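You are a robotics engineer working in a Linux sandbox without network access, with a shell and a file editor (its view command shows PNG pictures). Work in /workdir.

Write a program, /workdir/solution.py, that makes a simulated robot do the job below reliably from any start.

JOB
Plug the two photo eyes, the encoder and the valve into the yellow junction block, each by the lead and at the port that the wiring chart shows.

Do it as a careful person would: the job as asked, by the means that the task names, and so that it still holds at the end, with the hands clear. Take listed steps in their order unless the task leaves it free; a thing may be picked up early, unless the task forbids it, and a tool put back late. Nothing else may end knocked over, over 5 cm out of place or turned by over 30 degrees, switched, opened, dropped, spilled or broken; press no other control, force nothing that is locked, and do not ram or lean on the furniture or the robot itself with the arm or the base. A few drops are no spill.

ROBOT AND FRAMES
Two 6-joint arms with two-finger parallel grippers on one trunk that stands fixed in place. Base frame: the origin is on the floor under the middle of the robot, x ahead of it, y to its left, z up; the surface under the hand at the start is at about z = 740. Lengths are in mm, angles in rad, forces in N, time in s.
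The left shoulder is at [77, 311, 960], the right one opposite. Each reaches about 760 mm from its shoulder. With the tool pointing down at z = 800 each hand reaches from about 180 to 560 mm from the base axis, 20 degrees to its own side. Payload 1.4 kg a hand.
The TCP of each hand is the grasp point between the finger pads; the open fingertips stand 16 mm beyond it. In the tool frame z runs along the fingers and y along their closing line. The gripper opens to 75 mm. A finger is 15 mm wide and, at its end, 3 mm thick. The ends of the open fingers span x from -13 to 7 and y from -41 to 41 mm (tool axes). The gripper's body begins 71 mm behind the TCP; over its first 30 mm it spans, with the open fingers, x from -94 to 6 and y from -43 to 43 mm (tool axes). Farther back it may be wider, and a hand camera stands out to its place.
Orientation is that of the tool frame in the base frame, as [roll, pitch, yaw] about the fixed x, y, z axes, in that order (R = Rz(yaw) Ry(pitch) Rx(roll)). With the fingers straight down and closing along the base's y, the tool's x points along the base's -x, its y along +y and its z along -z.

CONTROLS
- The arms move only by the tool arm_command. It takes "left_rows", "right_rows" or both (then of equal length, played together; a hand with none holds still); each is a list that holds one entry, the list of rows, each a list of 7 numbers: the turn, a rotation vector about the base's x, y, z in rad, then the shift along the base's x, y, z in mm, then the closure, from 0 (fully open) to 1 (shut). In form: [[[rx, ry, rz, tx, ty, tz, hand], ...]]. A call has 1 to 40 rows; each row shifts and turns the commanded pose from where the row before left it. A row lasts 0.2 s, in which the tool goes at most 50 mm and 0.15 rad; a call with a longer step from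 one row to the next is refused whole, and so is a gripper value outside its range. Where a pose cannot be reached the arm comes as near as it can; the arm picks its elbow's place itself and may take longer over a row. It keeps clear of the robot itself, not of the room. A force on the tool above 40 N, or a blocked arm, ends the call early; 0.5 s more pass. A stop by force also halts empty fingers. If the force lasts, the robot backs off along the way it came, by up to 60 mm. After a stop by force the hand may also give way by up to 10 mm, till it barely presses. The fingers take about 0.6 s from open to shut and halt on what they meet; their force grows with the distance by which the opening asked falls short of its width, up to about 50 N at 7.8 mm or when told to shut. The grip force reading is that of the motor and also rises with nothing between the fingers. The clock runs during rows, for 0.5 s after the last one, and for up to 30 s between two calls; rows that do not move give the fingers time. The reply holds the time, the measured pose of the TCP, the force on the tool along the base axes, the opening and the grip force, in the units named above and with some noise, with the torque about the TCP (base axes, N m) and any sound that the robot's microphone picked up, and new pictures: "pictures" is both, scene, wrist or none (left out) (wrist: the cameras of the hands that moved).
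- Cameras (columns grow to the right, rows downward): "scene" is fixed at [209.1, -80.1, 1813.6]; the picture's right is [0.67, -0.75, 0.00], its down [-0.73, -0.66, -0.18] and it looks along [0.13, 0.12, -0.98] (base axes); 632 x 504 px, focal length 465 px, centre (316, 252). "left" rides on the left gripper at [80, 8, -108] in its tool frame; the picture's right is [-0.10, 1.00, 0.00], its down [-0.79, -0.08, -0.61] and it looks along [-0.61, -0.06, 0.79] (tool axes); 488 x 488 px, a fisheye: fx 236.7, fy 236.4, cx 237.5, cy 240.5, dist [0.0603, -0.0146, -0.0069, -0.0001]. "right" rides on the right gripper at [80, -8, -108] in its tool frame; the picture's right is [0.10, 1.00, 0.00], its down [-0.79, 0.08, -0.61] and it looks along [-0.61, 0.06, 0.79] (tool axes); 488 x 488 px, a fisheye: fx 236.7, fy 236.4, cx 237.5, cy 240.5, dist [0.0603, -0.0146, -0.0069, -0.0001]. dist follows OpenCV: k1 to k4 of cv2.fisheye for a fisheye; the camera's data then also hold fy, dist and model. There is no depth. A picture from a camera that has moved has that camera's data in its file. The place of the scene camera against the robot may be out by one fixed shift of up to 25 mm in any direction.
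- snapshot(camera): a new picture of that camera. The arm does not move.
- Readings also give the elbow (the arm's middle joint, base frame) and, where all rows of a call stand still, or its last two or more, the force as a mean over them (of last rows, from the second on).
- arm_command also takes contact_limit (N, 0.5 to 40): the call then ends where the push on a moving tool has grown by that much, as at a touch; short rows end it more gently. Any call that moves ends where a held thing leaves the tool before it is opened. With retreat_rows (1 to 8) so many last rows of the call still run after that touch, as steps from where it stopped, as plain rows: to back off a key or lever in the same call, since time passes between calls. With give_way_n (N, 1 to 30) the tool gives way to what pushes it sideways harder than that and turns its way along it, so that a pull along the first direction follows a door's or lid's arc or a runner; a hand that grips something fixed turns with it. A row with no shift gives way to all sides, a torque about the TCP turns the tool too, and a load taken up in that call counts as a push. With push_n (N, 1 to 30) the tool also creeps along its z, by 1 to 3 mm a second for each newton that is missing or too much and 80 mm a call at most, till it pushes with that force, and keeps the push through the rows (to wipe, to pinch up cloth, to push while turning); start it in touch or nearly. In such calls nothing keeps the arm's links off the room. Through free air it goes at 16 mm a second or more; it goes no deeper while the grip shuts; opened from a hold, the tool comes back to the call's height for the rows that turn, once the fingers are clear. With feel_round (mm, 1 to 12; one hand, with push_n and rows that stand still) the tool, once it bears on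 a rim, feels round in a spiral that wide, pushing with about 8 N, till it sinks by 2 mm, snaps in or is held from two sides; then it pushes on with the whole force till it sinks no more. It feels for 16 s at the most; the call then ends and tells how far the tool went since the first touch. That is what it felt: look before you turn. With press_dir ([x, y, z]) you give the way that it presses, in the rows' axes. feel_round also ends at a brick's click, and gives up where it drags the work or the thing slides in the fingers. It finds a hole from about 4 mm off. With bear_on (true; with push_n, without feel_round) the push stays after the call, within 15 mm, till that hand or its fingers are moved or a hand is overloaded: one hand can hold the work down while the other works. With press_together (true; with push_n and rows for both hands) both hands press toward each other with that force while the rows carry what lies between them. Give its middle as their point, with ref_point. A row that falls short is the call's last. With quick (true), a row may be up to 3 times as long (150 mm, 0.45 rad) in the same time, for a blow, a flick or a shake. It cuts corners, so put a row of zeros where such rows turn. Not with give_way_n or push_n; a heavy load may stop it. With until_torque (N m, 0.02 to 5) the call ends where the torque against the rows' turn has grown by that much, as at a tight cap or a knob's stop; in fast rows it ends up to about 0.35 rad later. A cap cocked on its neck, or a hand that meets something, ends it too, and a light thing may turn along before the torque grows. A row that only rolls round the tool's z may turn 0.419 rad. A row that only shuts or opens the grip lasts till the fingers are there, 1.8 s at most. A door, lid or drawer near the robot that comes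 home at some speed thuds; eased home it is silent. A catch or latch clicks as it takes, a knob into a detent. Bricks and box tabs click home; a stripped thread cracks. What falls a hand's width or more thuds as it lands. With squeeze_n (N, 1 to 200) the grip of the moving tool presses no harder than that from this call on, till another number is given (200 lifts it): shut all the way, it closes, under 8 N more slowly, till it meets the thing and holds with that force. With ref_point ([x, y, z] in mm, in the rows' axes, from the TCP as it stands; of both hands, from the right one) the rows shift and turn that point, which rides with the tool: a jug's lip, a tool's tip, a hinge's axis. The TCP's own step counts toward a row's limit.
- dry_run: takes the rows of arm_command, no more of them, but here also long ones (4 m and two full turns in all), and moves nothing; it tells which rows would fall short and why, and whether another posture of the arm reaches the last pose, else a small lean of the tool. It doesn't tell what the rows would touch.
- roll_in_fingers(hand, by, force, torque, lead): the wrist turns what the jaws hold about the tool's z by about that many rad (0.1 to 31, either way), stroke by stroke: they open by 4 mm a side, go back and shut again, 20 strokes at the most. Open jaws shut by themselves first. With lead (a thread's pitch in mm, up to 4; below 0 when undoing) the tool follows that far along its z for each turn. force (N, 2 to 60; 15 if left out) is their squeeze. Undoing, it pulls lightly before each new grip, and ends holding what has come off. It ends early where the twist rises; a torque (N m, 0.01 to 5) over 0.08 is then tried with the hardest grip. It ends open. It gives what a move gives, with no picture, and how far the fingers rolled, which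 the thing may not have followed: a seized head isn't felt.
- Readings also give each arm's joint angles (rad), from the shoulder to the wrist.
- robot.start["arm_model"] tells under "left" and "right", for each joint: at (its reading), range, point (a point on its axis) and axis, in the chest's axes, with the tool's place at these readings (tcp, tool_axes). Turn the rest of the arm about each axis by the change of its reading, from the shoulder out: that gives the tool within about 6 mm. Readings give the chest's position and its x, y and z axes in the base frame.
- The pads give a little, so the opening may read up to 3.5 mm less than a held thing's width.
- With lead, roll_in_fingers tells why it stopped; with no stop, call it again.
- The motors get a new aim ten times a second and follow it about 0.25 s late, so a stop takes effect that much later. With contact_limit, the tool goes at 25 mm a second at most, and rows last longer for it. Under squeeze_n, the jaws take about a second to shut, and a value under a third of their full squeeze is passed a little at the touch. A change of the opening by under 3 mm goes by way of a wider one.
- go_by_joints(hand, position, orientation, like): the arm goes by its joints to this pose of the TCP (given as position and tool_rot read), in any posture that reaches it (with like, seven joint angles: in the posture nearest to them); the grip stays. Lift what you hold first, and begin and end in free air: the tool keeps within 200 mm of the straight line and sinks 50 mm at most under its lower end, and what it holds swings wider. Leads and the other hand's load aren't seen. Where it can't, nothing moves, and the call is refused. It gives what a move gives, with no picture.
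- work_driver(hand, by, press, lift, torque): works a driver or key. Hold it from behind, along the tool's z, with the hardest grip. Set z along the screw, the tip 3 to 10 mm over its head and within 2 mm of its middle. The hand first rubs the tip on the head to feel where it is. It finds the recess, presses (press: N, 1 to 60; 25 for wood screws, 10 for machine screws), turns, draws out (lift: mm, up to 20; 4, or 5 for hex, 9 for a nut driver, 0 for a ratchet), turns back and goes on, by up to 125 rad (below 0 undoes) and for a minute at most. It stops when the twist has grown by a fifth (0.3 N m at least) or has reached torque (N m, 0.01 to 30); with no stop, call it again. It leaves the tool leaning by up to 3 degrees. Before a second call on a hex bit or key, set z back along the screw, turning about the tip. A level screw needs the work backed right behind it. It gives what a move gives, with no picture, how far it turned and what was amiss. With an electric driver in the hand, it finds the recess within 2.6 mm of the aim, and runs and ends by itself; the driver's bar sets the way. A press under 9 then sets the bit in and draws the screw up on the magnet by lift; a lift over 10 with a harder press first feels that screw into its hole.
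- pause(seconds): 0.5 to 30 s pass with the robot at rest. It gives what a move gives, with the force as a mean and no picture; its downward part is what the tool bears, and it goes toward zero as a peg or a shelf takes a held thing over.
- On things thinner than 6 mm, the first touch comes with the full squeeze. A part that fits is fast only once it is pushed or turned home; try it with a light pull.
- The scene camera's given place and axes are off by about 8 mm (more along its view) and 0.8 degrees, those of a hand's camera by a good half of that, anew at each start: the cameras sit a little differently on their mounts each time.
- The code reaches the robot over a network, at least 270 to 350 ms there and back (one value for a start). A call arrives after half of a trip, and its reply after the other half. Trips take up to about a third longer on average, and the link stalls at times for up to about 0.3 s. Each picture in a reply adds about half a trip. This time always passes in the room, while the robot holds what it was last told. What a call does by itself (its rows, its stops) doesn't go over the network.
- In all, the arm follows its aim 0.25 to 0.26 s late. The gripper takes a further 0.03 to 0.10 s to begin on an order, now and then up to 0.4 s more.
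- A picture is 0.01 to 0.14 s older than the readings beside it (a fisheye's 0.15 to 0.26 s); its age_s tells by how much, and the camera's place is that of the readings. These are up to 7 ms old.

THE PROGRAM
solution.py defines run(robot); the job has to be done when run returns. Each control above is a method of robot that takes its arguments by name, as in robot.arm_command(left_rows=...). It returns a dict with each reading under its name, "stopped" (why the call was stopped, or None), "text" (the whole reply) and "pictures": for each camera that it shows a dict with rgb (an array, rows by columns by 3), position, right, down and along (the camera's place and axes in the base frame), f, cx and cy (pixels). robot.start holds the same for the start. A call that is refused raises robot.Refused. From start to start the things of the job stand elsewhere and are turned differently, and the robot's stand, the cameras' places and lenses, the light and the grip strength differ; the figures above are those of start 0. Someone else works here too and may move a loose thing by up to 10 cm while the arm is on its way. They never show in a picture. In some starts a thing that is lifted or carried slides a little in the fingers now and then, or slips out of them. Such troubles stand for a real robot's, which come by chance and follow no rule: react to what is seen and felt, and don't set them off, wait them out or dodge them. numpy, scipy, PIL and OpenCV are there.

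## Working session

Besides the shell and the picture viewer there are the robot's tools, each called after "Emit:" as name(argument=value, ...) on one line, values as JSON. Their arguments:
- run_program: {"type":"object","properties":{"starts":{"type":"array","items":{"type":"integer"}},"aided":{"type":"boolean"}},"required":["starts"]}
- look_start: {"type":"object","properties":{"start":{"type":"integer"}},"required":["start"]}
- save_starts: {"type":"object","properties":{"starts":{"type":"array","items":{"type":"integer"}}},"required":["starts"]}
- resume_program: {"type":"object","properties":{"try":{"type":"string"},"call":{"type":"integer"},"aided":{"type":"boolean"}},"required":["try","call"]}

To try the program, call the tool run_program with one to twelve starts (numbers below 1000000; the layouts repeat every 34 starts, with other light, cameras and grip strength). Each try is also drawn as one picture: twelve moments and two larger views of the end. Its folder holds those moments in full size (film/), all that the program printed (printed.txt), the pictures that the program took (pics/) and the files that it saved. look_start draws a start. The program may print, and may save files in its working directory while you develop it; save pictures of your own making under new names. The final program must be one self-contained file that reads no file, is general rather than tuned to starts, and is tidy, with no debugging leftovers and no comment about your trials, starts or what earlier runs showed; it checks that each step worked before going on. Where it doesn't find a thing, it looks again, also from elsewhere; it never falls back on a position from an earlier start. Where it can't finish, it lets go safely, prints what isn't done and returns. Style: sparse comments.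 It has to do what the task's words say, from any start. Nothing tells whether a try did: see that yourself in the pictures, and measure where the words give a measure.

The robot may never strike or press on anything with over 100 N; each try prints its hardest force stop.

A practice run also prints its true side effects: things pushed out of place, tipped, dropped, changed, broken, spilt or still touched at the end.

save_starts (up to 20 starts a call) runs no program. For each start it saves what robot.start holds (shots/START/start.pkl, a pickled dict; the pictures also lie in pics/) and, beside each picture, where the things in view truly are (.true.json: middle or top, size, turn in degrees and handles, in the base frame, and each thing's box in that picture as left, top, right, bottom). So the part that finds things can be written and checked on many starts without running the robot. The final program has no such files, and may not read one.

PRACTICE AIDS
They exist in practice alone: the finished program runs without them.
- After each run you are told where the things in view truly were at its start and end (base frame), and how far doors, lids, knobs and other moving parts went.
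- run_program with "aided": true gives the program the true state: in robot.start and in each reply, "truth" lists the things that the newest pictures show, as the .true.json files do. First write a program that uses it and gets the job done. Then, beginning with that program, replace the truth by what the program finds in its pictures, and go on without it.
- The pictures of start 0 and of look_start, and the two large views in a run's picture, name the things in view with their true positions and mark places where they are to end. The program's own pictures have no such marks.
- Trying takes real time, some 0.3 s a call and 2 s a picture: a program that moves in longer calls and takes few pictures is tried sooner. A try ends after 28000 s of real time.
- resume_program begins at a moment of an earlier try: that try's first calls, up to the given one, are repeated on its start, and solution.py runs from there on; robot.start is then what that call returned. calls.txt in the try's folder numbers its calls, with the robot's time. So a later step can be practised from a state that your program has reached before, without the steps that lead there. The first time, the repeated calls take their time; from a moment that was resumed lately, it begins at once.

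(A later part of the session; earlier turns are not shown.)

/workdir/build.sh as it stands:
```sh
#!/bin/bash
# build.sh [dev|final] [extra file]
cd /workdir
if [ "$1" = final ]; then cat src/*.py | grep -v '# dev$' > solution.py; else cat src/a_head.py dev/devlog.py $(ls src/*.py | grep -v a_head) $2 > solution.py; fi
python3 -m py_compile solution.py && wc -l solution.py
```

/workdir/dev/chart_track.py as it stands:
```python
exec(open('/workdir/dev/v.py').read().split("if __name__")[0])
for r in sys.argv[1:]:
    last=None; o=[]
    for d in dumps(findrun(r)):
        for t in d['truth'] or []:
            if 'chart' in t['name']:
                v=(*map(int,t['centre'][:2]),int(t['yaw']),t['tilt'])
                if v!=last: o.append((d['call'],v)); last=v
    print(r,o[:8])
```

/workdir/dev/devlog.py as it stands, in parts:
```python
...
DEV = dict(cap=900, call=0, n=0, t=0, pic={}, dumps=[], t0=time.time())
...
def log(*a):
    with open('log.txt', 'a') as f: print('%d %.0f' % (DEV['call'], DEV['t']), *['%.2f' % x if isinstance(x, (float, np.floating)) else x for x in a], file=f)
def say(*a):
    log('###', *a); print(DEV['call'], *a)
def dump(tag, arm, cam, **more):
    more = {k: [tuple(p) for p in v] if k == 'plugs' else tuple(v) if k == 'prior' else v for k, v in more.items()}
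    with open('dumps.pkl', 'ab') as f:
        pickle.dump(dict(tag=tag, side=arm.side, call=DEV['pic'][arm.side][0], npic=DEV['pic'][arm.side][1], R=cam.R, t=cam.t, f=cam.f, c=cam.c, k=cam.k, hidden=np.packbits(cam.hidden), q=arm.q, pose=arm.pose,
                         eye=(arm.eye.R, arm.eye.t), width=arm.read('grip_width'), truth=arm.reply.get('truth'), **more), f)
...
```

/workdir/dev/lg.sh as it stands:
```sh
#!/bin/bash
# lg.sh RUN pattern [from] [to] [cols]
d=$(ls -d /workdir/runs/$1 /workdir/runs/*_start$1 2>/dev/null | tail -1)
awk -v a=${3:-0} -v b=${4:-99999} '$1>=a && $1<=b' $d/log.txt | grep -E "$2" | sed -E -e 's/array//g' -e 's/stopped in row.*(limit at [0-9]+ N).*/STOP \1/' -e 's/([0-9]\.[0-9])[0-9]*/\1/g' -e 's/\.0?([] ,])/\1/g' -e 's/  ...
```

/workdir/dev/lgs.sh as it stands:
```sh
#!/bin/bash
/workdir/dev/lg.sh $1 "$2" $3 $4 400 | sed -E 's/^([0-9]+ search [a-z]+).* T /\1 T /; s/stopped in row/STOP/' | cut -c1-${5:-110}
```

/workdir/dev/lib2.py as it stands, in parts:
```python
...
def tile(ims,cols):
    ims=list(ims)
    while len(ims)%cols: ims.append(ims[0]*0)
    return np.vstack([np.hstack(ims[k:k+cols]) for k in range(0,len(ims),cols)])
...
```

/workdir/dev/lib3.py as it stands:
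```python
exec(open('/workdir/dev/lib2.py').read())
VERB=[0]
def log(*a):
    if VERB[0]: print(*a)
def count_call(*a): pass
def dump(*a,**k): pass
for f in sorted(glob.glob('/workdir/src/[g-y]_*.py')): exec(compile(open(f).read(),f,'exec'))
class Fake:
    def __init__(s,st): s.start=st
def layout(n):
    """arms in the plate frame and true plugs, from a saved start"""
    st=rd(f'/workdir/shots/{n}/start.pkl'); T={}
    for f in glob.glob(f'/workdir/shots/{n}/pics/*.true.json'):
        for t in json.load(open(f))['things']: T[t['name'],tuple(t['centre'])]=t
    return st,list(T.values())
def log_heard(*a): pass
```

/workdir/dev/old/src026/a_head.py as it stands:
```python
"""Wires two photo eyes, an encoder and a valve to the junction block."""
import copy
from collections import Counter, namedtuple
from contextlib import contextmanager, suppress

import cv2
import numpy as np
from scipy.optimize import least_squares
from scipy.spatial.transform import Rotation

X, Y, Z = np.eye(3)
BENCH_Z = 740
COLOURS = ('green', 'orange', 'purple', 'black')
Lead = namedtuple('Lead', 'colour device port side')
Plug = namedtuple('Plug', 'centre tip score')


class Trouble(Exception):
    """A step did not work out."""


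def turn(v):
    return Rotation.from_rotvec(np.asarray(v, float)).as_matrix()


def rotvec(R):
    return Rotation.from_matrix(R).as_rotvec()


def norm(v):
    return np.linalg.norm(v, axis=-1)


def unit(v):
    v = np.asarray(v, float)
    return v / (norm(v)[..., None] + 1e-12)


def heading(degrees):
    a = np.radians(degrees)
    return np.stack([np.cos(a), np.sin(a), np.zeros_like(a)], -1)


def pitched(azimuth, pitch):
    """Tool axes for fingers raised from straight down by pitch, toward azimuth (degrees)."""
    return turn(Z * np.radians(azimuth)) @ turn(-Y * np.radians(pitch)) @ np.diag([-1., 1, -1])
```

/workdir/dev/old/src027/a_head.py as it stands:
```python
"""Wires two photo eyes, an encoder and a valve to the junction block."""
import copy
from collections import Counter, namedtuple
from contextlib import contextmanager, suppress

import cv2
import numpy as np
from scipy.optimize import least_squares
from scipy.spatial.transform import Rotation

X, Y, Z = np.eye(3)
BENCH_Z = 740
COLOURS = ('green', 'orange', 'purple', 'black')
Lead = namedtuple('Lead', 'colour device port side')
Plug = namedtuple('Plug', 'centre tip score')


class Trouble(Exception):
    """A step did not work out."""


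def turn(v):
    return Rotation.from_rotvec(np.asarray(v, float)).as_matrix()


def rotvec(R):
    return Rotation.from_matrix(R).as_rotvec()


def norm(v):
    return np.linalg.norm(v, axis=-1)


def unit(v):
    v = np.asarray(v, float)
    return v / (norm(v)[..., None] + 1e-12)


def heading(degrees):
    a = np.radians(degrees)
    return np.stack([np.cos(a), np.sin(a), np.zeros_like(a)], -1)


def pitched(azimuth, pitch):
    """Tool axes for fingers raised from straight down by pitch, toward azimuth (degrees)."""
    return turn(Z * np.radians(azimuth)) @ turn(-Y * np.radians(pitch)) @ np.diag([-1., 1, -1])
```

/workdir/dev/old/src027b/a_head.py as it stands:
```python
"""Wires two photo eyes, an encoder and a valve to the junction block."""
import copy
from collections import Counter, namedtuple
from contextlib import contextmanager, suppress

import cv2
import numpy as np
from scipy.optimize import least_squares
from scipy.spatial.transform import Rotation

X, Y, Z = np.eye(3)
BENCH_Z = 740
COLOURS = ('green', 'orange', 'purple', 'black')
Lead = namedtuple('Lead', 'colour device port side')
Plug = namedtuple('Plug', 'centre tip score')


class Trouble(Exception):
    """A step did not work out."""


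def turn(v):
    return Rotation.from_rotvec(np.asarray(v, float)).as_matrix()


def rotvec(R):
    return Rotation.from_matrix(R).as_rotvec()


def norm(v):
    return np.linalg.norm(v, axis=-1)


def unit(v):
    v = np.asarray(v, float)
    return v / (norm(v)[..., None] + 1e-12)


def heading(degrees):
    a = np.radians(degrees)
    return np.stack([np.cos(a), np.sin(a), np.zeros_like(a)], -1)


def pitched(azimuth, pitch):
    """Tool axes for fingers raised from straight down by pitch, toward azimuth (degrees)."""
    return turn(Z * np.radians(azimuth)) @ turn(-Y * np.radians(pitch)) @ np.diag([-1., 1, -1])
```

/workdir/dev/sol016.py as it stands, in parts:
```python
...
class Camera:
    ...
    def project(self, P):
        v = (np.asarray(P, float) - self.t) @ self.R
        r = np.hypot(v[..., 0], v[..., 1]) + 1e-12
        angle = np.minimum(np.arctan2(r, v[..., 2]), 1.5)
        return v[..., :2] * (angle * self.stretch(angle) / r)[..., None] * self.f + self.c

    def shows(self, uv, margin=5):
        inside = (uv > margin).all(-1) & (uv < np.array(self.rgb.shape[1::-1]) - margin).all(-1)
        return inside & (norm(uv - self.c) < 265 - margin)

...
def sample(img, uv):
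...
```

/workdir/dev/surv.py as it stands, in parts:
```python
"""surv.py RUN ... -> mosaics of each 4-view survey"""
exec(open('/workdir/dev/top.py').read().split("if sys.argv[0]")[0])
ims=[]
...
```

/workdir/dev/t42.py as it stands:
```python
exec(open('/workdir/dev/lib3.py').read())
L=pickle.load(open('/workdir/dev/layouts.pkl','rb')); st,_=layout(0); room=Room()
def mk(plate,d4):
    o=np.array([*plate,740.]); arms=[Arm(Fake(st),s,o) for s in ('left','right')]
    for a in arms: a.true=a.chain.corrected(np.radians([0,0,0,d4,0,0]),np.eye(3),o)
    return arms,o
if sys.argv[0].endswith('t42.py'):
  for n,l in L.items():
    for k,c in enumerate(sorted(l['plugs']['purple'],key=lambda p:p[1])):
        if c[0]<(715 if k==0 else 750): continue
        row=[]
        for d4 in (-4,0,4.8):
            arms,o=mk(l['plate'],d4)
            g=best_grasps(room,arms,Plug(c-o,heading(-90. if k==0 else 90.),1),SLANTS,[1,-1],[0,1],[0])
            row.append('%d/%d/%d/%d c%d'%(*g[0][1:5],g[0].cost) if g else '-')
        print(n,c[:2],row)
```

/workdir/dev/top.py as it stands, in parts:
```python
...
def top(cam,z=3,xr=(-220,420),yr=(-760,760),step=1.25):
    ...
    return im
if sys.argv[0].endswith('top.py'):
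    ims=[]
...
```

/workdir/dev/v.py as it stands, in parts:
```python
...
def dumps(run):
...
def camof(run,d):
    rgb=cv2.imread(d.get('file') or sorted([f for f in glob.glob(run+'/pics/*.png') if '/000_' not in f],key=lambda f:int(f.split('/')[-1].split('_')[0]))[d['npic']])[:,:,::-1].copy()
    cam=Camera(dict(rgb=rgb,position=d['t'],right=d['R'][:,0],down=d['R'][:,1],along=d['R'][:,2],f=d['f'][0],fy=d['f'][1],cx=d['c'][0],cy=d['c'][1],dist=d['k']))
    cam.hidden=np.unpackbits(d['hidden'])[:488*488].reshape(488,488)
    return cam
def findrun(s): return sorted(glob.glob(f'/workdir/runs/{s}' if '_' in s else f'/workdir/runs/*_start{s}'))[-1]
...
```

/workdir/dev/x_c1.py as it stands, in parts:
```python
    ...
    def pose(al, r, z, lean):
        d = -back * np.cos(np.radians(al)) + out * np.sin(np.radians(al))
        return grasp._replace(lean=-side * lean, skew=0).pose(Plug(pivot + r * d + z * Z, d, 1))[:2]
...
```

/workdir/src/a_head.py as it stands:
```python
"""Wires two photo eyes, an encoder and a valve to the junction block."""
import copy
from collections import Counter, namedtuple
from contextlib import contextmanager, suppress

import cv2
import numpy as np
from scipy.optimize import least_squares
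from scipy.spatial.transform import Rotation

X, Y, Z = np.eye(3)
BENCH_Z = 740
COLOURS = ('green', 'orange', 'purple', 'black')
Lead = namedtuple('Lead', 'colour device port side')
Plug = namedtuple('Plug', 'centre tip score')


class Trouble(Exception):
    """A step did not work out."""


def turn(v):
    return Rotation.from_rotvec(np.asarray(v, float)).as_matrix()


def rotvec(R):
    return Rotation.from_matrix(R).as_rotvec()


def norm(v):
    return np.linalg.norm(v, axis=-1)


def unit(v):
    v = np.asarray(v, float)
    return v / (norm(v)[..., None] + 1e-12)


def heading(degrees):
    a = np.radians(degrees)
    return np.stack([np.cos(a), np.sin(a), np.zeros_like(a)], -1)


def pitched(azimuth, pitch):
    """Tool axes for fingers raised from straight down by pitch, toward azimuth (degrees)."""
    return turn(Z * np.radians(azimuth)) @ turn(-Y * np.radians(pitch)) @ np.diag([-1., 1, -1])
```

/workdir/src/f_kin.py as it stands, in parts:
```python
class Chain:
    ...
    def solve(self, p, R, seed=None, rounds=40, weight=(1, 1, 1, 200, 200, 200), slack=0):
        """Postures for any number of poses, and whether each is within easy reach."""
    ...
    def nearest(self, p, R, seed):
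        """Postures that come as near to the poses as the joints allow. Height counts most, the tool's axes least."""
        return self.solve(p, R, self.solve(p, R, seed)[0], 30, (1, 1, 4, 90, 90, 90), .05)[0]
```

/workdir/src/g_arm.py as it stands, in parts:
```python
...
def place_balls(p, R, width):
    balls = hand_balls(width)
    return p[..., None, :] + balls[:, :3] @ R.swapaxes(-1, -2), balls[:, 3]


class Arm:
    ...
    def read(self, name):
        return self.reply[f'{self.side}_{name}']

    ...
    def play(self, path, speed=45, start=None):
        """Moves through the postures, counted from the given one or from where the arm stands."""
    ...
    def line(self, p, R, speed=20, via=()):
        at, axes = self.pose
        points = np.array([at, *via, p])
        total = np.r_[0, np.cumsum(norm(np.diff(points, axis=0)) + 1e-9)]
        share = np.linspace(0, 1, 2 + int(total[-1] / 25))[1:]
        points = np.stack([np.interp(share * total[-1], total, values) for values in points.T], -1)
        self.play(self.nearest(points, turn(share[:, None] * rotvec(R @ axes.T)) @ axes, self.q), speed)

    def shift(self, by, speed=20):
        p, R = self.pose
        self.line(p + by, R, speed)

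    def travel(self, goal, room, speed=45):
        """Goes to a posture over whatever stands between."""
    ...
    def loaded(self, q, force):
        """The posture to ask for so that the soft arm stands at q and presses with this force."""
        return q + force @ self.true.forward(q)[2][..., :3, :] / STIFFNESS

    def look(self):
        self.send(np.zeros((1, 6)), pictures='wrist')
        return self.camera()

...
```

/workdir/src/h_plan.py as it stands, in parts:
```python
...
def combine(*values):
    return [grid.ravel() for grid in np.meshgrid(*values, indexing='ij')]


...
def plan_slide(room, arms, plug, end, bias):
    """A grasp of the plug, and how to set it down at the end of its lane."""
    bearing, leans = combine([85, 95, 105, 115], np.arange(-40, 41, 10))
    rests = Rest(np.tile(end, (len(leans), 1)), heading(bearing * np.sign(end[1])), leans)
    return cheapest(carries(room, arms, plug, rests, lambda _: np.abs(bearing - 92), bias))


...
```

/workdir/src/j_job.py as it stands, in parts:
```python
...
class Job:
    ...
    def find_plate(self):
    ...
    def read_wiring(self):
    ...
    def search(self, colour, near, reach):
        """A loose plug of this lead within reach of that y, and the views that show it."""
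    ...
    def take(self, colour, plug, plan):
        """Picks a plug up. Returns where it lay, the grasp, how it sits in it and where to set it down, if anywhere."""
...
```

```bash
cd /workdir; for r in 12 23 26; do dev/lgs.sh 028_start$r 'brace|swung|pull|!!|text' 40 80 170; done; python3 dev/v.py 028_start12 5 .8 80,60,400,380 50 52 56 60 68 028_start23/51 53 57 61 69 028_start26/49 51 55 59 67
```

```text
50 brace [0.8 -1 0.5] [-1.2 -0.2 0.4] 0
50 ### braced
52 swung [0.3 0.6 1.1] [1.1 -1 -0.7]
54 pull 0 [9.5 2.6 -4] [4.7 -0.9 -2.4] [0.7 -1 0.1] [-1.2 -0.1 1.7] 12.0
56 pull 25 [18.2 2.4 -3.3] [8.7 2.5 -2.3] [-0.4 -1.3 -0.1] [-4 0 5.7] 12.0
58 pull 50 [6.8 -2.3 -2.8] [10.8 -0.7 -3.9] [-2.4 -1.7 -0] [-5.7 -1 6.4] 12.0
60 pull 75 [-4.9 -1 0.6] [7.7 2.8 -2.6] [-2.7 -1.7 -0.1] [-5.1 -1.8 6.1] 12.0
62 pull 100 [1.1 -0 -0.6] [10.3 1.1 -3.4] [-5.5 -3.4 -1.3] [-6.3 -0.8 6.1] 12.0
64 pull 125 [9.2 1.7 -2] [11 1.3 -3.2] [-5.7 -3.5 -1.2] [-6.8 -2.1 6.9] 12.0
66 pull 150 [8.7 1 -3] [16.1 4.8 -3.2] [-6.2 -3.5 -1.5] [-8.2 -1 8.7] 12.0
67 !! left hand out of reach approached as far as the arm can: row 1 row 1: the arm would meet the robot's body; short by 5 mm and 0 rad
68 pull 175 [31.9 6.9 -6.6] [16.3 6.6 -3.6] [-6.4 -3.6 -1.4] [-9.7 -1.4 7.3] 12.0
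68 ### pulled
51 brace [0.6 -0.2 3] [-3 1.1 0] 4
51 ### braced
53 swung [-0.3 0.9 1.3] [2.6 0.9 -1.2]
55 pull 0 [1.8 -1.3 -3] [2 1.3 -0.8] [0.7 -0.1 2.8] [-0.7 0.2 0.1] 12.7
57 pull 25 [9.7 -5.1 -1] [5.4 0.3 -2.7] [0.1 0.7 2.3] [-3.1 0.8 1.9] 12.7
59 pull 50 [21.1 -8.8 -2.6] [12.3 -3.7 -4] [-0.3 1.2 1.8] [-6.1 1.1 4.5] 12.7
60 !! right hand out of reach approached as far as the arm can: row 1 row 1: the arm would meet the other arm; short by 9 mm and 0 rad
61 pull 75 [44.2 -16.1 -6.4] [10.4 -2.9 -3.4] [-0.4 1.2 1.8] [-4.8 2.1 3.8] 12.7
62 !! right hand out of reach approached as far as the arm can: row 1 row 1: the arm would meet the other arm; short by 9 mm and 0 rad
63 pull 100 [67.5 -23.3 -9.8] [8.8 -2.5 -3.8] [-0.5 1.3 1.7] [-5.2 2.5 4.4] 12.7
64 !! right hand out of reach approached as far as the arm can: row 1 row 1: the arm would meet the other arm; short by 10 mm and 0 rad
65 pull 125 [91.2 -30.5 -13.2] [8.9 -2.6 -2.9] [-0.6 1.3 1.7] [-5.1 2.2 3.7] 12.7
66 !! right hand out of reach approached as far as the arm can: row 1 row 1: the arm would meet the other arm; short by 10 mm and 0 rad
67 pull 150 [114.6 -37.7 -16.5] [8.3 -2.3 -3.3] [-0.6 1.3 1.7] [-5.3 1.7 3.1] 12.7
68 !! right hand out of reach approached as far as the arm can: row 1 row 1: the arm would meet the other arm; short by 10 mm and 0 rad
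69 pull 175 [138.1 -44.9 -19.8] [8 -2.5 -2.7] [-0.7 1.3 1.7] [-4.8 2.3 3.6] 12.7
69 ### pulled
49 brace [-0.5 -1.2 -2.1] [0.3 0.6 -1.2] 3
49 ### braced
51 swung [1.1 4.7 -5.8] [2.4 0.6 -1.8]
53 pull 0 [17.1 5.8 -7.7] [7.6 2.1 -3.7] [-0.1 -1.9 -1.3] [-2.9 -1 3.5] 12.0
55 pull 25 [15 7.5 -11.4] [10.7 4.8 -5.4] [-1.5 -3.5 -0.8] [-7.7 -3.4 4.5] 12.0
57 pull 50 [6.6 2.1 -6.8] [12 6.5 -7.1] [-2.2 -4.2 -0.5] [-8.5 -3.4 7.4] 12.0
58 !! left hand out of reach approached as far as the arm can: row 2 row 2: the arm would meet the other arm; short by 5 mm and 0 rad
59 pull 75 [16.8 2.6 -3.1] [11.8 5.4 -6.2] [-2.3 -4.4 -0.5] [-8.5 -3.8 7] 12.0
60 !! left hand out of reach approached as far as the arm can: row 1 row 1: the arm would meet the other arm; short by 8 mm and 0 rad
61 pull 100 [36.3 8.6 -4.9] [10.6 4.3 -6.3] [-2.4 -4.3 -0.5] [-7.3 -3.6 7.8] 12.0
62 !! left hand out of reach approached as far as the arm can: row 1 row 1: the arm would meet the other arm; short by 9 mm and 0 rad
63 pull 125 [57.5 15.3 -7.1] [10.9 5.6 -6.3] [-2.4 -4.3 -0.5] [-7.4 -3.1 6.6] 12.0
64 !! left hand out of reach approached as far as the arm can: row 1 row 1: the arm would meet the other arm; short by 9 mm and 0 rad
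65 pull 150 [79.3 22.6 -9.5] [10.1 3.1 -5.3] [-2.4 -4.3 -0.5] [-8.2 -3.5 6.1] 12.0
66 !! left hand out of reach approached as far as the arm can: row 1 row 1: the arm would meet the other arm; short by 9 mm and 0 rad
67 pull 175 [102.2 30.4 -12.2] [8.6 3.6 -5.8] [-2.5 -4.2 -0.7] [-8 -2.9 5.8] 12.0
67 ### pulled
```

View /workdir/view/a.png

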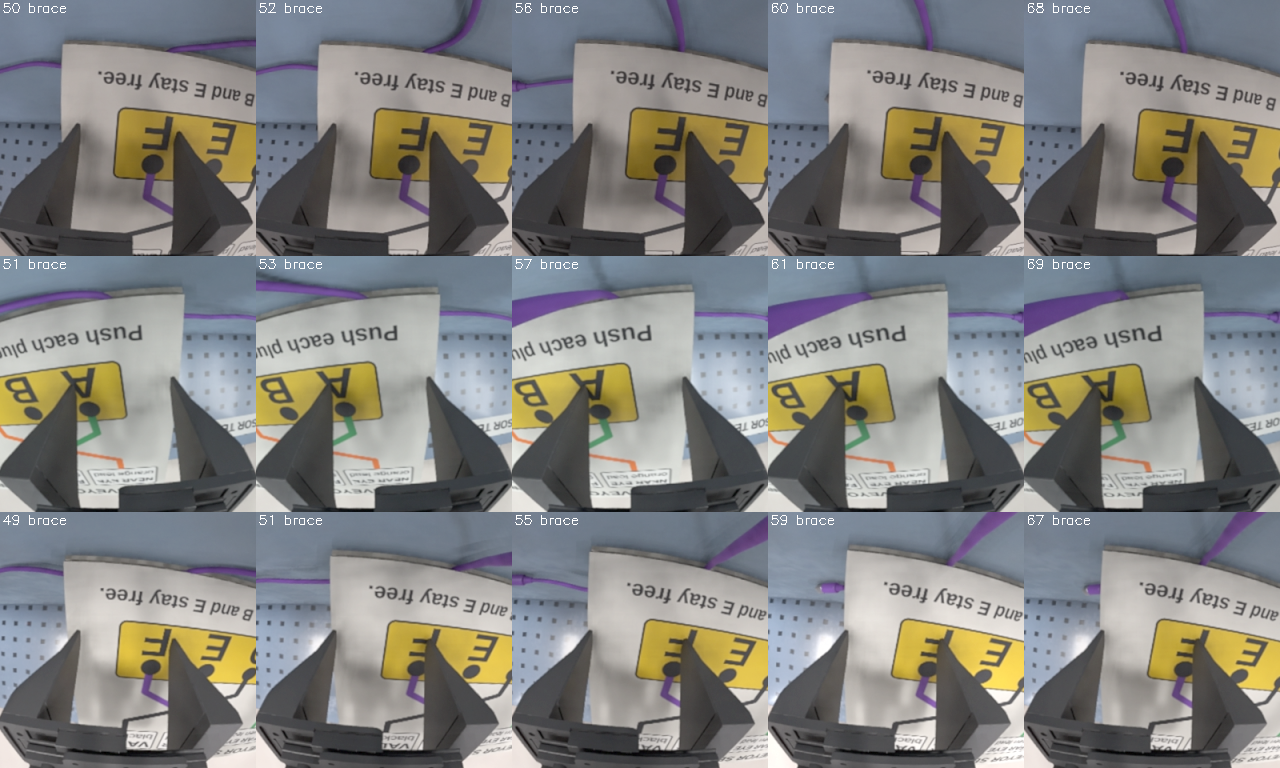

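```bash
cd /workdir
cat > dev/t64.py <<'E'
exec(open('/workdir/dev/t42.py').read().split("if sys.argv")[0])
np.set_printoptions(precision=2,suppress=True,linewidth=200)
C={12:((340,-50),[(260.6,-126,0),(320,290,0)]),23:((437.6,1),[(324,-264,0),(279,153,0)]),26:((440,-1),[(260,-166,0),(297,253,0)])}
for n,(plate,foot) in C.items():
    arms,o=mk(plate,0); foot=np.array(foot,float)
    corner,other=foot if n!=23 else foot[::-1]; out0=unit(corner-other); side=np.sign(out0[1])
    puller,holder=arms if side>0 else arms[::-1]
    for dx,dy in ((0,0),(40,0),(80,0),(80,40),(120,0),(120,40),(120,80),(40,80),(0,120)):
        c=corner+[-dx,-side*dy,0]; out=unit(c-other-[0,-side*dy,0]); back=np.cross(out,Z)*side; b=np.degrees(np.arctan2(back[1],back[0])); row=[]
        for skew in (0,10,20,30):
            ms=[]
            for pitch in (50,60,70,80):
                R=pitched(b+side*skew,pitch); p=c+55*(Z+.58*back)+12*out+12*R[:,2]; ms.append(holder.solve(p,R)[1])
            row.append('%d:%.2f@%d'%(skew,max(ms),(50,60,70,80)[np.argmax(ms)]))
        print(n,(dx,dy),'bearing %.0f'%b,row)
E
OMP_NUM_THREADS=1 python3 dev/t64.py
```

```text
12 (0, 0) bearing -8 ['0:-1.00@50', '10:-1.00@50', '20:-1.00@50', '30:-1.00@50']
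12 (40, 0) bearing -13 ['0:-1.00@50', '10:0.06@80', '20:0.12@80', '30:0.14@80']
12 (80, 0) bearing -19 ['0:0.19@80', '10:0.25@80', '20:0.28@80', '30:0.29@80']
12 (80, 40) bearing -19 ['0:0.34@80', '10:0.38@80', '20:0.40@80', '30:0.40@80']
12 (120, 0) bearing -23 ['0:0.33@80', '10:0.37@80', '20:0.39@80', '30:0.39@80']
12 (120, 40) bearing -23 ['0:0.45@80', '10:0.48@80', '20:0.49@80', '30:0.49@80']
12 (120, 80) bearing -23 ['0:0.51@70', '10:0.54@70', '20:0.55@70', '30:0.54@70']
12 (40, 80) bearing -13 ['0:0.32@80', '10:0.36@80', '20:0.38@80', '30:0.38@80']
12 (0, 120) bearing -8 ['0:0.28@80', '10:0.33@80', '20:0.35@80', '30:0.35@80']
23 (0, 0) bearing 6 ['0:-1.00@50', '10:-1.00@50', '20:-1.00@50', '30:-1.00@50']
23 (40, 0) bearing 12 ['0:-1.00@50', '10:-1.00@50', '20:-1.00@50', '30:-1.00@50']
23 (80, 0) bearing 17 ['0:-1.00@50', '10:-1.00@50', '20:-1.00@50', '30:-1.00@50']
23 (80, 40) bearing 17 ['0:-1.00@50', '10:-1.00@50', '20:-1.00@50', '30:-1.00@50']
23 (120, 0) bearing 22 ['0:-1.00@50', '10:0.01@80', '20:0.04@80', '30:0.00@80']
23 (120, 40) bearing 22 ['0:0.17@80', '10:0.21@80', '20:0.21@80', '30:0.18@80']
23 (120, 80) bearing 22 ['0:0.30@80', '10:0.32@80', '20:0.32@80', '30:0.29@80']
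23 (40, 80) bearing 12 ['0:-1.00@50', '10:-1.00@50', '20:-1.00@50', '30:-1.00@50']
23 (0, 120) bearing 6 ['0:-1.00@50', '10:-1.00@50', '20:-1.00@50', '30:-1.00@50']
26 (0, 0) bearing -5 ['0:-1.00@50', '10:-1.00@50', '20:-1.00@50', '30:-1.00@50']
26 (40, 0) bearing -10 ['0:-1.00@50', '10:-1.00@50', '20:-1.00@50', '30:-1.00@50']
26 (80, 0) bearing -16 ['0:-1.00@50', '10:-1.00@50', '20:-1.00@50', '30:-1.00@50']
26 (80, 40) bearing -16 ['0:-1.00@50', '10:-1.00@50', '20:0.03@80', '30:0.01@80']
26 (120, 0) bearing -21 ['0:-1.00@50', '10:0.04@80', '20:0.08@80', '30:0.06@80']
26 (120, 40) bearing -21 ['0:0.19@80', '10:0.23@80', '20:0.24@80', '30:0.22@80']
26 (120, 80) bearing -21 ['0:0.32@80', '10:0.34@80', '20:0.35@80', '30:0.33@80']
26 (40, 80) bearing -10 ['0:-1.00@50', '10:-1.00@50', '20:-1.00@50', '30:-1.00@50']
26 (0, 120) bearing -5 ['0:-1.00@50', '10:-1.00@50', '20:-1.00@50', '30:-1.00@50']
```

```bash
cd /workdir; cat > dev/t65.py <<'E'
exec(open('/workdir/dev/top.py').read().split("if sys.argv[0]")[0])
ims=[]
for r in ('028_start12','028_start23','028_start26'):
    run=findrun(r); D=[d for d in dumps(run) if d['tag'] in('view','chart','hover')]
    row=[]
    for d in (D[0],D[1],D[4]):
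        x,y=np.meshgrid(np.arange(700,150,-2.),np.arange(450,-450,-2.),indexing='ij'); Pt=np.stack([x,y,np.full_like(x,0)],-1)
        c=camof(run,d); uv=c.project(Pt); im=sample(c.image,uv)*c.shows(uv)[...,None]; im=gam(im).copy()
        for xx in range(200,700,50): cv2.line(im,(0,(700-xx)//2),(12,(700-xx)//2),(255,0,0)); cv2.putText(im,str(xx),(14,(700-xx)//2+4),0,.35,(255,0,0))
        ims.append(im)
wr('a',tile(ims,3))
E
python3 dev/t65.py
```

```text
(no output)
```

View /workdir/view/a.png

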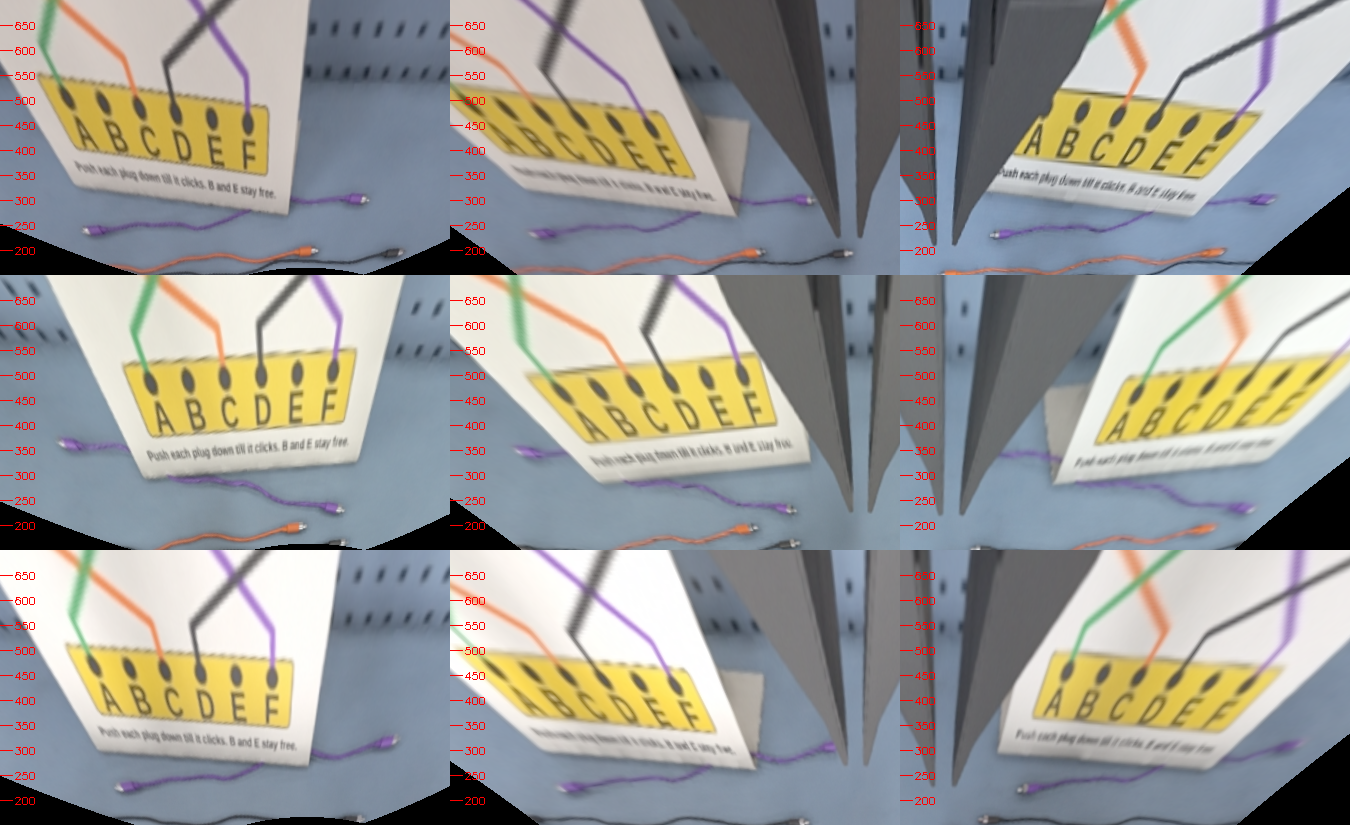

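```bash
cd /workdir; cat > dev/t66.py <<'E'
exec(open('/workdir/dev/t42.py').read().split("if sys.argv")[0])
np.set_printoptions(precision=2,suppress=True,linewidth=200)
C={12:((340,-50),[(260.6,-126,0),(320,290,0)]),23:((437.6,1),[(324,-264,0),(279,153,0)]),26:((440,-1),[(260,-166,0),(297,253,0)])}
for n,(plate,foot) in C.items():
  for d4 in (-4,0,4):
    arms,o=mk(plate,d4); foot=np.array(foot,float)
    corner,other=foot if n!=23 else foot[::-1]; out=unit(corner-other); side=np.sign(out[1]); back=np.cross(out,Z)*side
    puller,holder=arms if side>0 else arms[::-1]
    h,pitch,roll=combine([20,30,45,60,80],np.arange(50,86,5.),[0,-45,45,-90,90])
    R=np.array([pitched(0,a)@turn(Z*np.radians(b)) for a,b in zip(pitch,roll)])
    tip=other+35*out+h[:,None]*(Z+.58*back); tip[:,0]+=338-other[0]
    p=tip-16*R[...,2]; B,rad=place_balls(p,R,0); low=(B[...,2]-rad)[:,6:].min(1)
    q,m=holder.solve(p+10*X,R); q2,m2=holder.solve(p-70*X,R); sc=np.minimum(m,m2)*(low>18)
    print(n,d4,[(int(h[k]),int(pitch[k]),int(roll[k]),round(float(sc[k]),2),int(low[k])) for k in np.argsort(-sc)[:5]])
E
OMP_NUM_THREADS=1 python3 dev/t66.py
```

```text
12 -4 [(20, 65, 90, 0.43, 21), (60, 70, -45, 0.43, 26), (45, 65, -45, 0.42, 24), (30, 65, 90, 0.42, 31), (80, 75, -45, 0.42, 34)]
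12 0 [(20, 65, 90, 0.49, 21), (60, 70, -45, 0.48, 26), (45, 65, -45, 0.48, 24), (30, 65, 90, 0.48, 31), (20, 60, 90, 0.47, 24)]
12 4 [(45, 65, -45, 0.48, 24), (20, 60, 90, 0.47, 24), (30, 60, -45, 0.47, 21), (45, 65, 90, 0.46, 46), (30, 60, 90, 0.45, 34)]
23 -4 [(30, 70, 90, 0.03, 22), (20, 65, 90, 0.03, 21), (20, 60, 0, -0.0, -9), (20, 50, 0, -0.0, 17), (20, 60, 45, -0.0, 11)]
23 0 [(30, 70, 90, 0.16, 22), (20, 65, 90, 0.16, 21), (45, 75, 90, 0.14, 28), (45, 80, 90, 0.14, 19), (30, 65, 90, 0.13, 31)]
23 4 [(30, 70, 90, 0.16, 22), (20, 65, 90, 0.16, 21), (45, 75, 90, 0.14, 28), (45, 80, 90, 0.14, 19), (30, 65, 90, 0.13, 31)]
26 -4 [(20, 50, 0, -0.0, 17), (20, 55, 0, -0.0, 3), (20, 60, 0, -0.0, -9), (20, 60, -45, -0.0, 11), (20, 60, 45, -0.0, 11)]
26 0 [(30, 70, -90, 0.14, 22), (20, 65, -90, 0.14, 21), (45, 75, -90, 0.12, 28), (45, 80, -90, 0.12, 19), (30, 65, -90, 0.11, 31)]
26 4 [(30, 70, -90, 0.14, 22), (20, 65, -90, 0.14, 21), (45, 75, -90, 0.12, 28), (45, 80, -90, 0.12, 19), (30, 65, -90, 0.11, 31)]
```

```bash
cd /workdir; cat > dev/x_c2.py <<'E'

def wire(self):
    room = self.room
    lead = next(l for l in room.leads if l.colour == 'purple')
    corner, other = sorted(room.foot, key=lambda c: abs(c[1]))
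    out = unit(corner - other); side = np.sign(out[1]); back = np.cross(out, Z) * side
    puller, holder = self.arms if side > 0 else self.arms[::-1]
    plug, _ = self.search('purple', corner[1] + 130 * side, 140)
    end = np.array([215, 440 * side, 7.])
    plug, grasp, held, rest = self.take('purple', plug, lambda at: plan_slide(room, [puller], at, end, lambda g: 60 * (g.flip < 0)))
    say('picked', DEV['call'])
    R = pitched(0, 65) @ turn(Z * np.pi / 2 * side)
    p = other + 35 * out + 24 * (Z + .58 * back) - 16 * R[:, 2]
    holder.width = 0
    holder.travel(holder.nearest(p - 25 * X - 80 * R[:, 2], R), room)
    holder.line(p - 20 * X, R, 15)
    dump('brace', holder, holder.look()); log('brace', holder.pose[0] - p, holder.read('force'))
    for k in range(6):
        start = holder.pose[0]
        holder.line(p + (15 * k) * X, R, 5)
        log('press', holder.pose[0] - p, holder.read('force'))
        if holder.read('force')[0] < -8: break
    q = holder.q; at = holder.pose[0]
    asked = holder.loaded(q, 14 * X - 3 * Z)
    holder.play([asked], 6, q)
    dump('brace', holder, holder.look()); log('loaded', holder.pose[0] - p, holder.read('force'))
    say('braced')
    r0 = norm(plug.centre - corner)
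    d = unit(out - .05 * back)
    for r in range(0, 240, 20):
        pp, RR, _ = grasp._replace(skew=0).pose(Plug(corner + (r0 + r) * d + 25 * Z, d, 1))
        puller.line(pp, RR, 10)
        f = np.array(puller.read('force'))
        off = (holder.pose[0] - at) * [0, 1, 1]
        if norm(off) > 5:
            holder.shift(-off, 6)
        dump('brace', puller, puller.look()); log('pull', r, puller.pose[0] - pp, f, off, holder.pose[0] - at, holder.read('force'), puller.read('grip_width'))
        if norm(f) > 25 or norm(holder.pose[0] - at) > 40:
            break
    dump('brace', holder, holder.look())
    say('pulled')
Job.wire = wire
def run(robot):
    job = Job(robot); DEV['job'] = job
    job.find_plate(); job.read_wiring()
    try:
        job.wire()
    except Trouble as t:
        say(t)
E
./build.sh dev dev/x_c2.py
```

```text
1702 solution.py
```

Emit:
run_program(starts=[12,23,26], aided=true)

```text
start 12: the program ran to its end; ended at 105 s after 44 calls; force stops 1, the hardest at 40 N; side effects: test purple lead b is still touched; test chart is still touched; picture: runs/029_start12/film.png
truly, at the start (base frame, mm): orange lead middle [508.0, 46.0, 743.0]; orange plug middle [486.0, 305.0, 747.0], turned -176.0 degrees; orange plug middle [529.0, -213.0, 747.0], turned 5.0 degrees; green lead middle [438.0, -57.0, 743.0]; green plug middle [437.0, 202.0, 747.0], turned 180.0 degrees; green plug middle [440.0, -317.0, 747.0], turned 180.0 degrees; purple lead middle [604.0, -55.0, 744.0]; purple plug middle [566.0, 200.0, 746.0], turned 6.0 degrees; purple plug middle [633.0, -311.0, 746.0], turned 176.0 degrees; black lead middle [499.0, -123.0, 743.0]; black plug middle [472.0, 135.0, 747.0], turned -175.0 degrees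; black plug middle [527.0, -382.0, 747.0], turned -174.0 degrees
truly, at the end (base frame, mm): orange lead middle [508.0, 46.0, 743.0]; orange plug middle [486.0, 305.0, 747.0], turned -176.0 degrees; orange plug middle [529.0, -213.0, 747.0], turned 5.0 degrees; green lead middle [438.0, -57.0, 743.0]; green plug middle [437.0, 202.0, 747.0], turned 180.0 degrees; green plug middle [440.0, -317.0, 747.0], turned 180.0 degrees; purple lead middle [616.0, -76.0, 751.0]; purple plug middle [569.0, 169.0, 747.0], turned 5.0 degrees; purple plug middle [632.0, -310.0, 775.0], turned 176.0 degrees; black lead middle [499.0, -123.0, 743.0]; black plug middle [527.0, -382.0, 747.0], turned -174.0 degrees; wiring chart middle [755.0, -5.0, 873.0], turned -98.0 degrees
37 picked 37
44 the left arm stopped in row 3 (left hand): the force on the tool passed its limit at 40 N

start 23: the program ran to its end; ended at 140 s after 71 calls; force stops 0; side effects: test purple lead a is still touched; picture: runs/029_start23/film.png
truly, at the start (base frame, mm): orange lead middle [588.0, 110.0, 743.0]; orange plug middle [557.0, 366.0, 747.0], turned 4.0 degrees; orange plug middle [627.0, -146.0, 747.0], turned 8.0 degrees; green lead middle [540.0, -11.0, 743.0]; green plug middle [533.0, 249.0, 747.0], turned -179.0 degrees; green plug middle [547.0, -270.0, 747.0], turned -179.0 degrees; purple lead middle [724.0, 31.0, 746.0]; purple plug middle [778.0, 281.0, 746.0], turned -6.0 degrees; purple plug middle [668.0, -222.0, 747.0], turned 169.0 degrees; black lead middle [579.0, 30.0, 744.0]; black plug middle [587.0, 288.0, 747.0], turned 180.0 degrees; black plug middle [597.0, -228.0, 746.0], turned 7.0 degrees
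truly, at the end (base frame, mm): orange lead middle [588.0, 110.0, 743.0]; orange plug middle [557.0, 366.0, 747.0], turned 4.0 degrees; orange plug middle [627.0, -146.0, 747.0], turned 8.0 degrees; green lead middle [540.0, -11.0, 743.0]; green plug middle [533.0, 249.0, 747.0], turned -179.0 degrees; green plug middle [547.0, -270.0, 747.0], turned -179.0 degrees; purple lead middle [667.0, 262.0, 747.0]; purple plug middle [663.0, 508.0, 763.0], turned 13.0 degrees; purple plug middle [660.0, 7.0, 747.0], turned 5.0 degrees; black lead middle [579.0, 30.0, 744.0]; black plug middle [587.0, 288.0, 747.0], turned 179.0 degrees; wiring chart middle [805.0, 140.0, 873.0], turned -87.0 degrees
37 picked 37
46 braced
71 pulled

start 26: the program ran to its end; ended at 106 s after 46 calls; force stops 1, the hardest at 46 N; side effects: test purple lead b is still touched; test chart is still touched; test purple lead is still touched; picture: runs/029_start26/film.png
truly, at the start (base frame, mm): orange lead middle [567.0, 88.0, 743.0]; orange plug middle [567.0, 348.0, 747.0], turned 180.0 degrees; orange plug middle [567.0, -171.0, 747.0], turned 0.0 degrees; green lead middle [537.0, 24.0, 743.0]; green plug middle [544.0, 283.0, 747.0], turned 178.0 degrees; green plug middle [531.0, -236.0, 747.0], turned 178.0 degrees; purple lead middle [701.0, -60.0, 744.0]; purple plug middle [659.0, 196.0, 747.0], turned -171.0 degrees; purple plug middle [743.0, -315.0, 747.0], turned -170.0 degrees; black lead middle [594.0, 13.0, 743.0]; black plug middle [597.0, 273.0, 747.0], turned 178.0 degrees; black plug middle [591.0, -247.0, 747.0], turned 179.0 degrees
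truly, at the end (base frame, mm): orange lead middle [567.0, 88.0, 743.0]; orange plug middle [567.0, 348.0, 747.0], turned 180.0 degrees; orange plug middle [567.0, -171.0, 747.0], turned 0.0 degrees; green lead middle [537.0, 24.0, 743.0]; green plug middle [544.0, 283.0, 747.0], turned 178.0 degrees; green plug middle [531.0, -236.0, 747.0], turned 178.0 degrees; purple lead middle [736.0, -95.0, 752.0]; purple plug middle [667.0, 138.0, 747.0], turned -168.0 degrees; purple plug middle [742.0, -313.0, 775.0], turned -154.0 degrees; black lead middle [594.0, 13.0, 743.0]; black plug middle [597.0, 273.0, 747.0], turned 178.0 degrees; black plug middle [591.0, -247.0, 747.0], turned 179.0 degrees; wiring chart middle [875.0, 7.0, 873.0], turned -92.0 degrees
36 picked 36
46 the left arm stopped in row 6 (left hand): the force on the tool passed its limit at 46 N
```

```bash
cd /workdir; for r in 12 23 26; do dev/lgs.sh 029_start$r 'brace|press|loaded|pull|!!|text' 36 80 170; done; python3 dev/chart_track.py 029_start12 029_start23 029_start26;  python3 dev/v.py 029_start23 5 .6 41 46 48 50 52 56 60 64 70 71
```

```text
40 brace [-21 -0.9 1.6] [-1.7 0 0.6]
41 press [0.6 0.2 0.4] [-2.6 0.2 1]
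42 press [15.3 -1 0.8] [-2.9 0.4 1.6]
43 press [29 -0.3 0.4] [-1.6 0.9 2.1]
41 brace [-17.8 0 0.3] [-2.5 0.3 0.4]
42 press [-0.6 -1.1 -0] [-4 0.2 2.4]
43 press [15.9 0.4 2.3] [-4.2 0.3 1.2]
44 press [26.3 8.7 1.3] [-17.2 -1.4 7.6]
46 loaded [28.1 8.3 2.9] [-25.7 -0.5 9.5]
46 ### braced
48 pull 0 [1.9 -4.3 -0.1] [3.6 -1.2 -0.8] [0 -0.3 1.5] [1.7 -0.3 1.5] [-25.7 -0.5 9.5] 6.4
50 pull 20 [6.4 -14.8 2.2] [5.2 -6.1 -1] [0 -0.3 1.5] [1.7 -0.3 1.5] [-25.7 -0.5 9.5] 6.4
52 pull 40 [-3.7 13.2 -0.5] [-3.4 0.2 0.3] [0 -0.3 1.5] [1.7 -0.3 1.5] [-25.7 -0.5 9.5] 6.4
54 pull 60 [-2.9 2.3 -2.8] [4.2 -1.3 -2.2] [0 -0.3 1.5] [1.7 -0.3 1.5] [-25.7 -0.5 9.5] 6.4
56 pull 80 [-0.6 0.8 -0] [1.5 -1.4 -1.2] [0 -0.3 1.5] [1.7 -0.3 1.5] [-25.7 -0.5 9.5] 6.4
58 pull 100 [-0 0.5 0.3] [2 -0.7 -1.1] [0 -0.3 1.5] [1.7 -0.3 1.5] [-25.7 -0.5 9.5] 6.4
60 pull 120 [0.2 -0.3 0] [1.2 -1.4 -1.1] [0 -0.3 1.5] [1.7 -0.3 1.5] [-25.7 -0.5 9.5] 6.4
62 pull 140 [0 -2.2 -0.8] [0.5 -0.8 -1.8] [0 -0.3 1.5] [1.7 -0.3 1.5] [-25.7 -0.5 9.5] 6.4
64 pull 160 [-0 0.2 0.3] [-1.7 -2 -0.3] [0 -0.3 1.5] [1.7 -0.3 1.5] [-25.7 -0.5 9.5] 6.1
66 pull 180 [1.3 1.1 2.1] [-0.3 -1.6 0.6] [0 -0.3 1.5] [1.7 -0.3 1.5] [-25.7 -0.5 9.5] 6.1
68 pull 200 [-0.1 -0.7 0.5] [1.1 -1.1 -0.8] [0 -0.3 1.5] [1.7 -0.3 1.5] [-25.7 -0.5 9.5] 6.1
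70 pull 220 [-0.3 -0.2 0] [-1.2 -1.9 0.3] [0 -0.3 1.5] [1.7 -0.3 1.5] [-25.7 -0.5 9.5] 6.1
71 ### pulled
40 brace [-19.2 -0.8 2.7] [-0.5 0.1 0.6]
41 press [0.1 -0.8 0.1] [-3.3 0.5 2.3]
42 press [14.7 -1.2 1] [-3.1 0.4 0.6]
43 press [30.8 0.2 1.9] [-3.9 0.1 1.6]
44 press [44.4 -0.2 1.3] [-3.5 -0.3 2.2]
45 press [53.2 -19.3 -1.5] [-29.3 1.8 13.7]
029_start12 [(3, (725, 21, -97, 0))]
029_start23 [(6, (839, -53, -84, 0)), (46, (864, -40, -84, 0)), (48, (864, -40, -85, 0)), (50, (865, -39, -85, 0)), (52, (848, 9, -82, 0)), (54, (845, 16, -82, 0)), (56, (840, 31, -83, 0)), (58, (834, 47, -83, 0))]
029_start26 [(2, (814, 40, -95, 0))]
```

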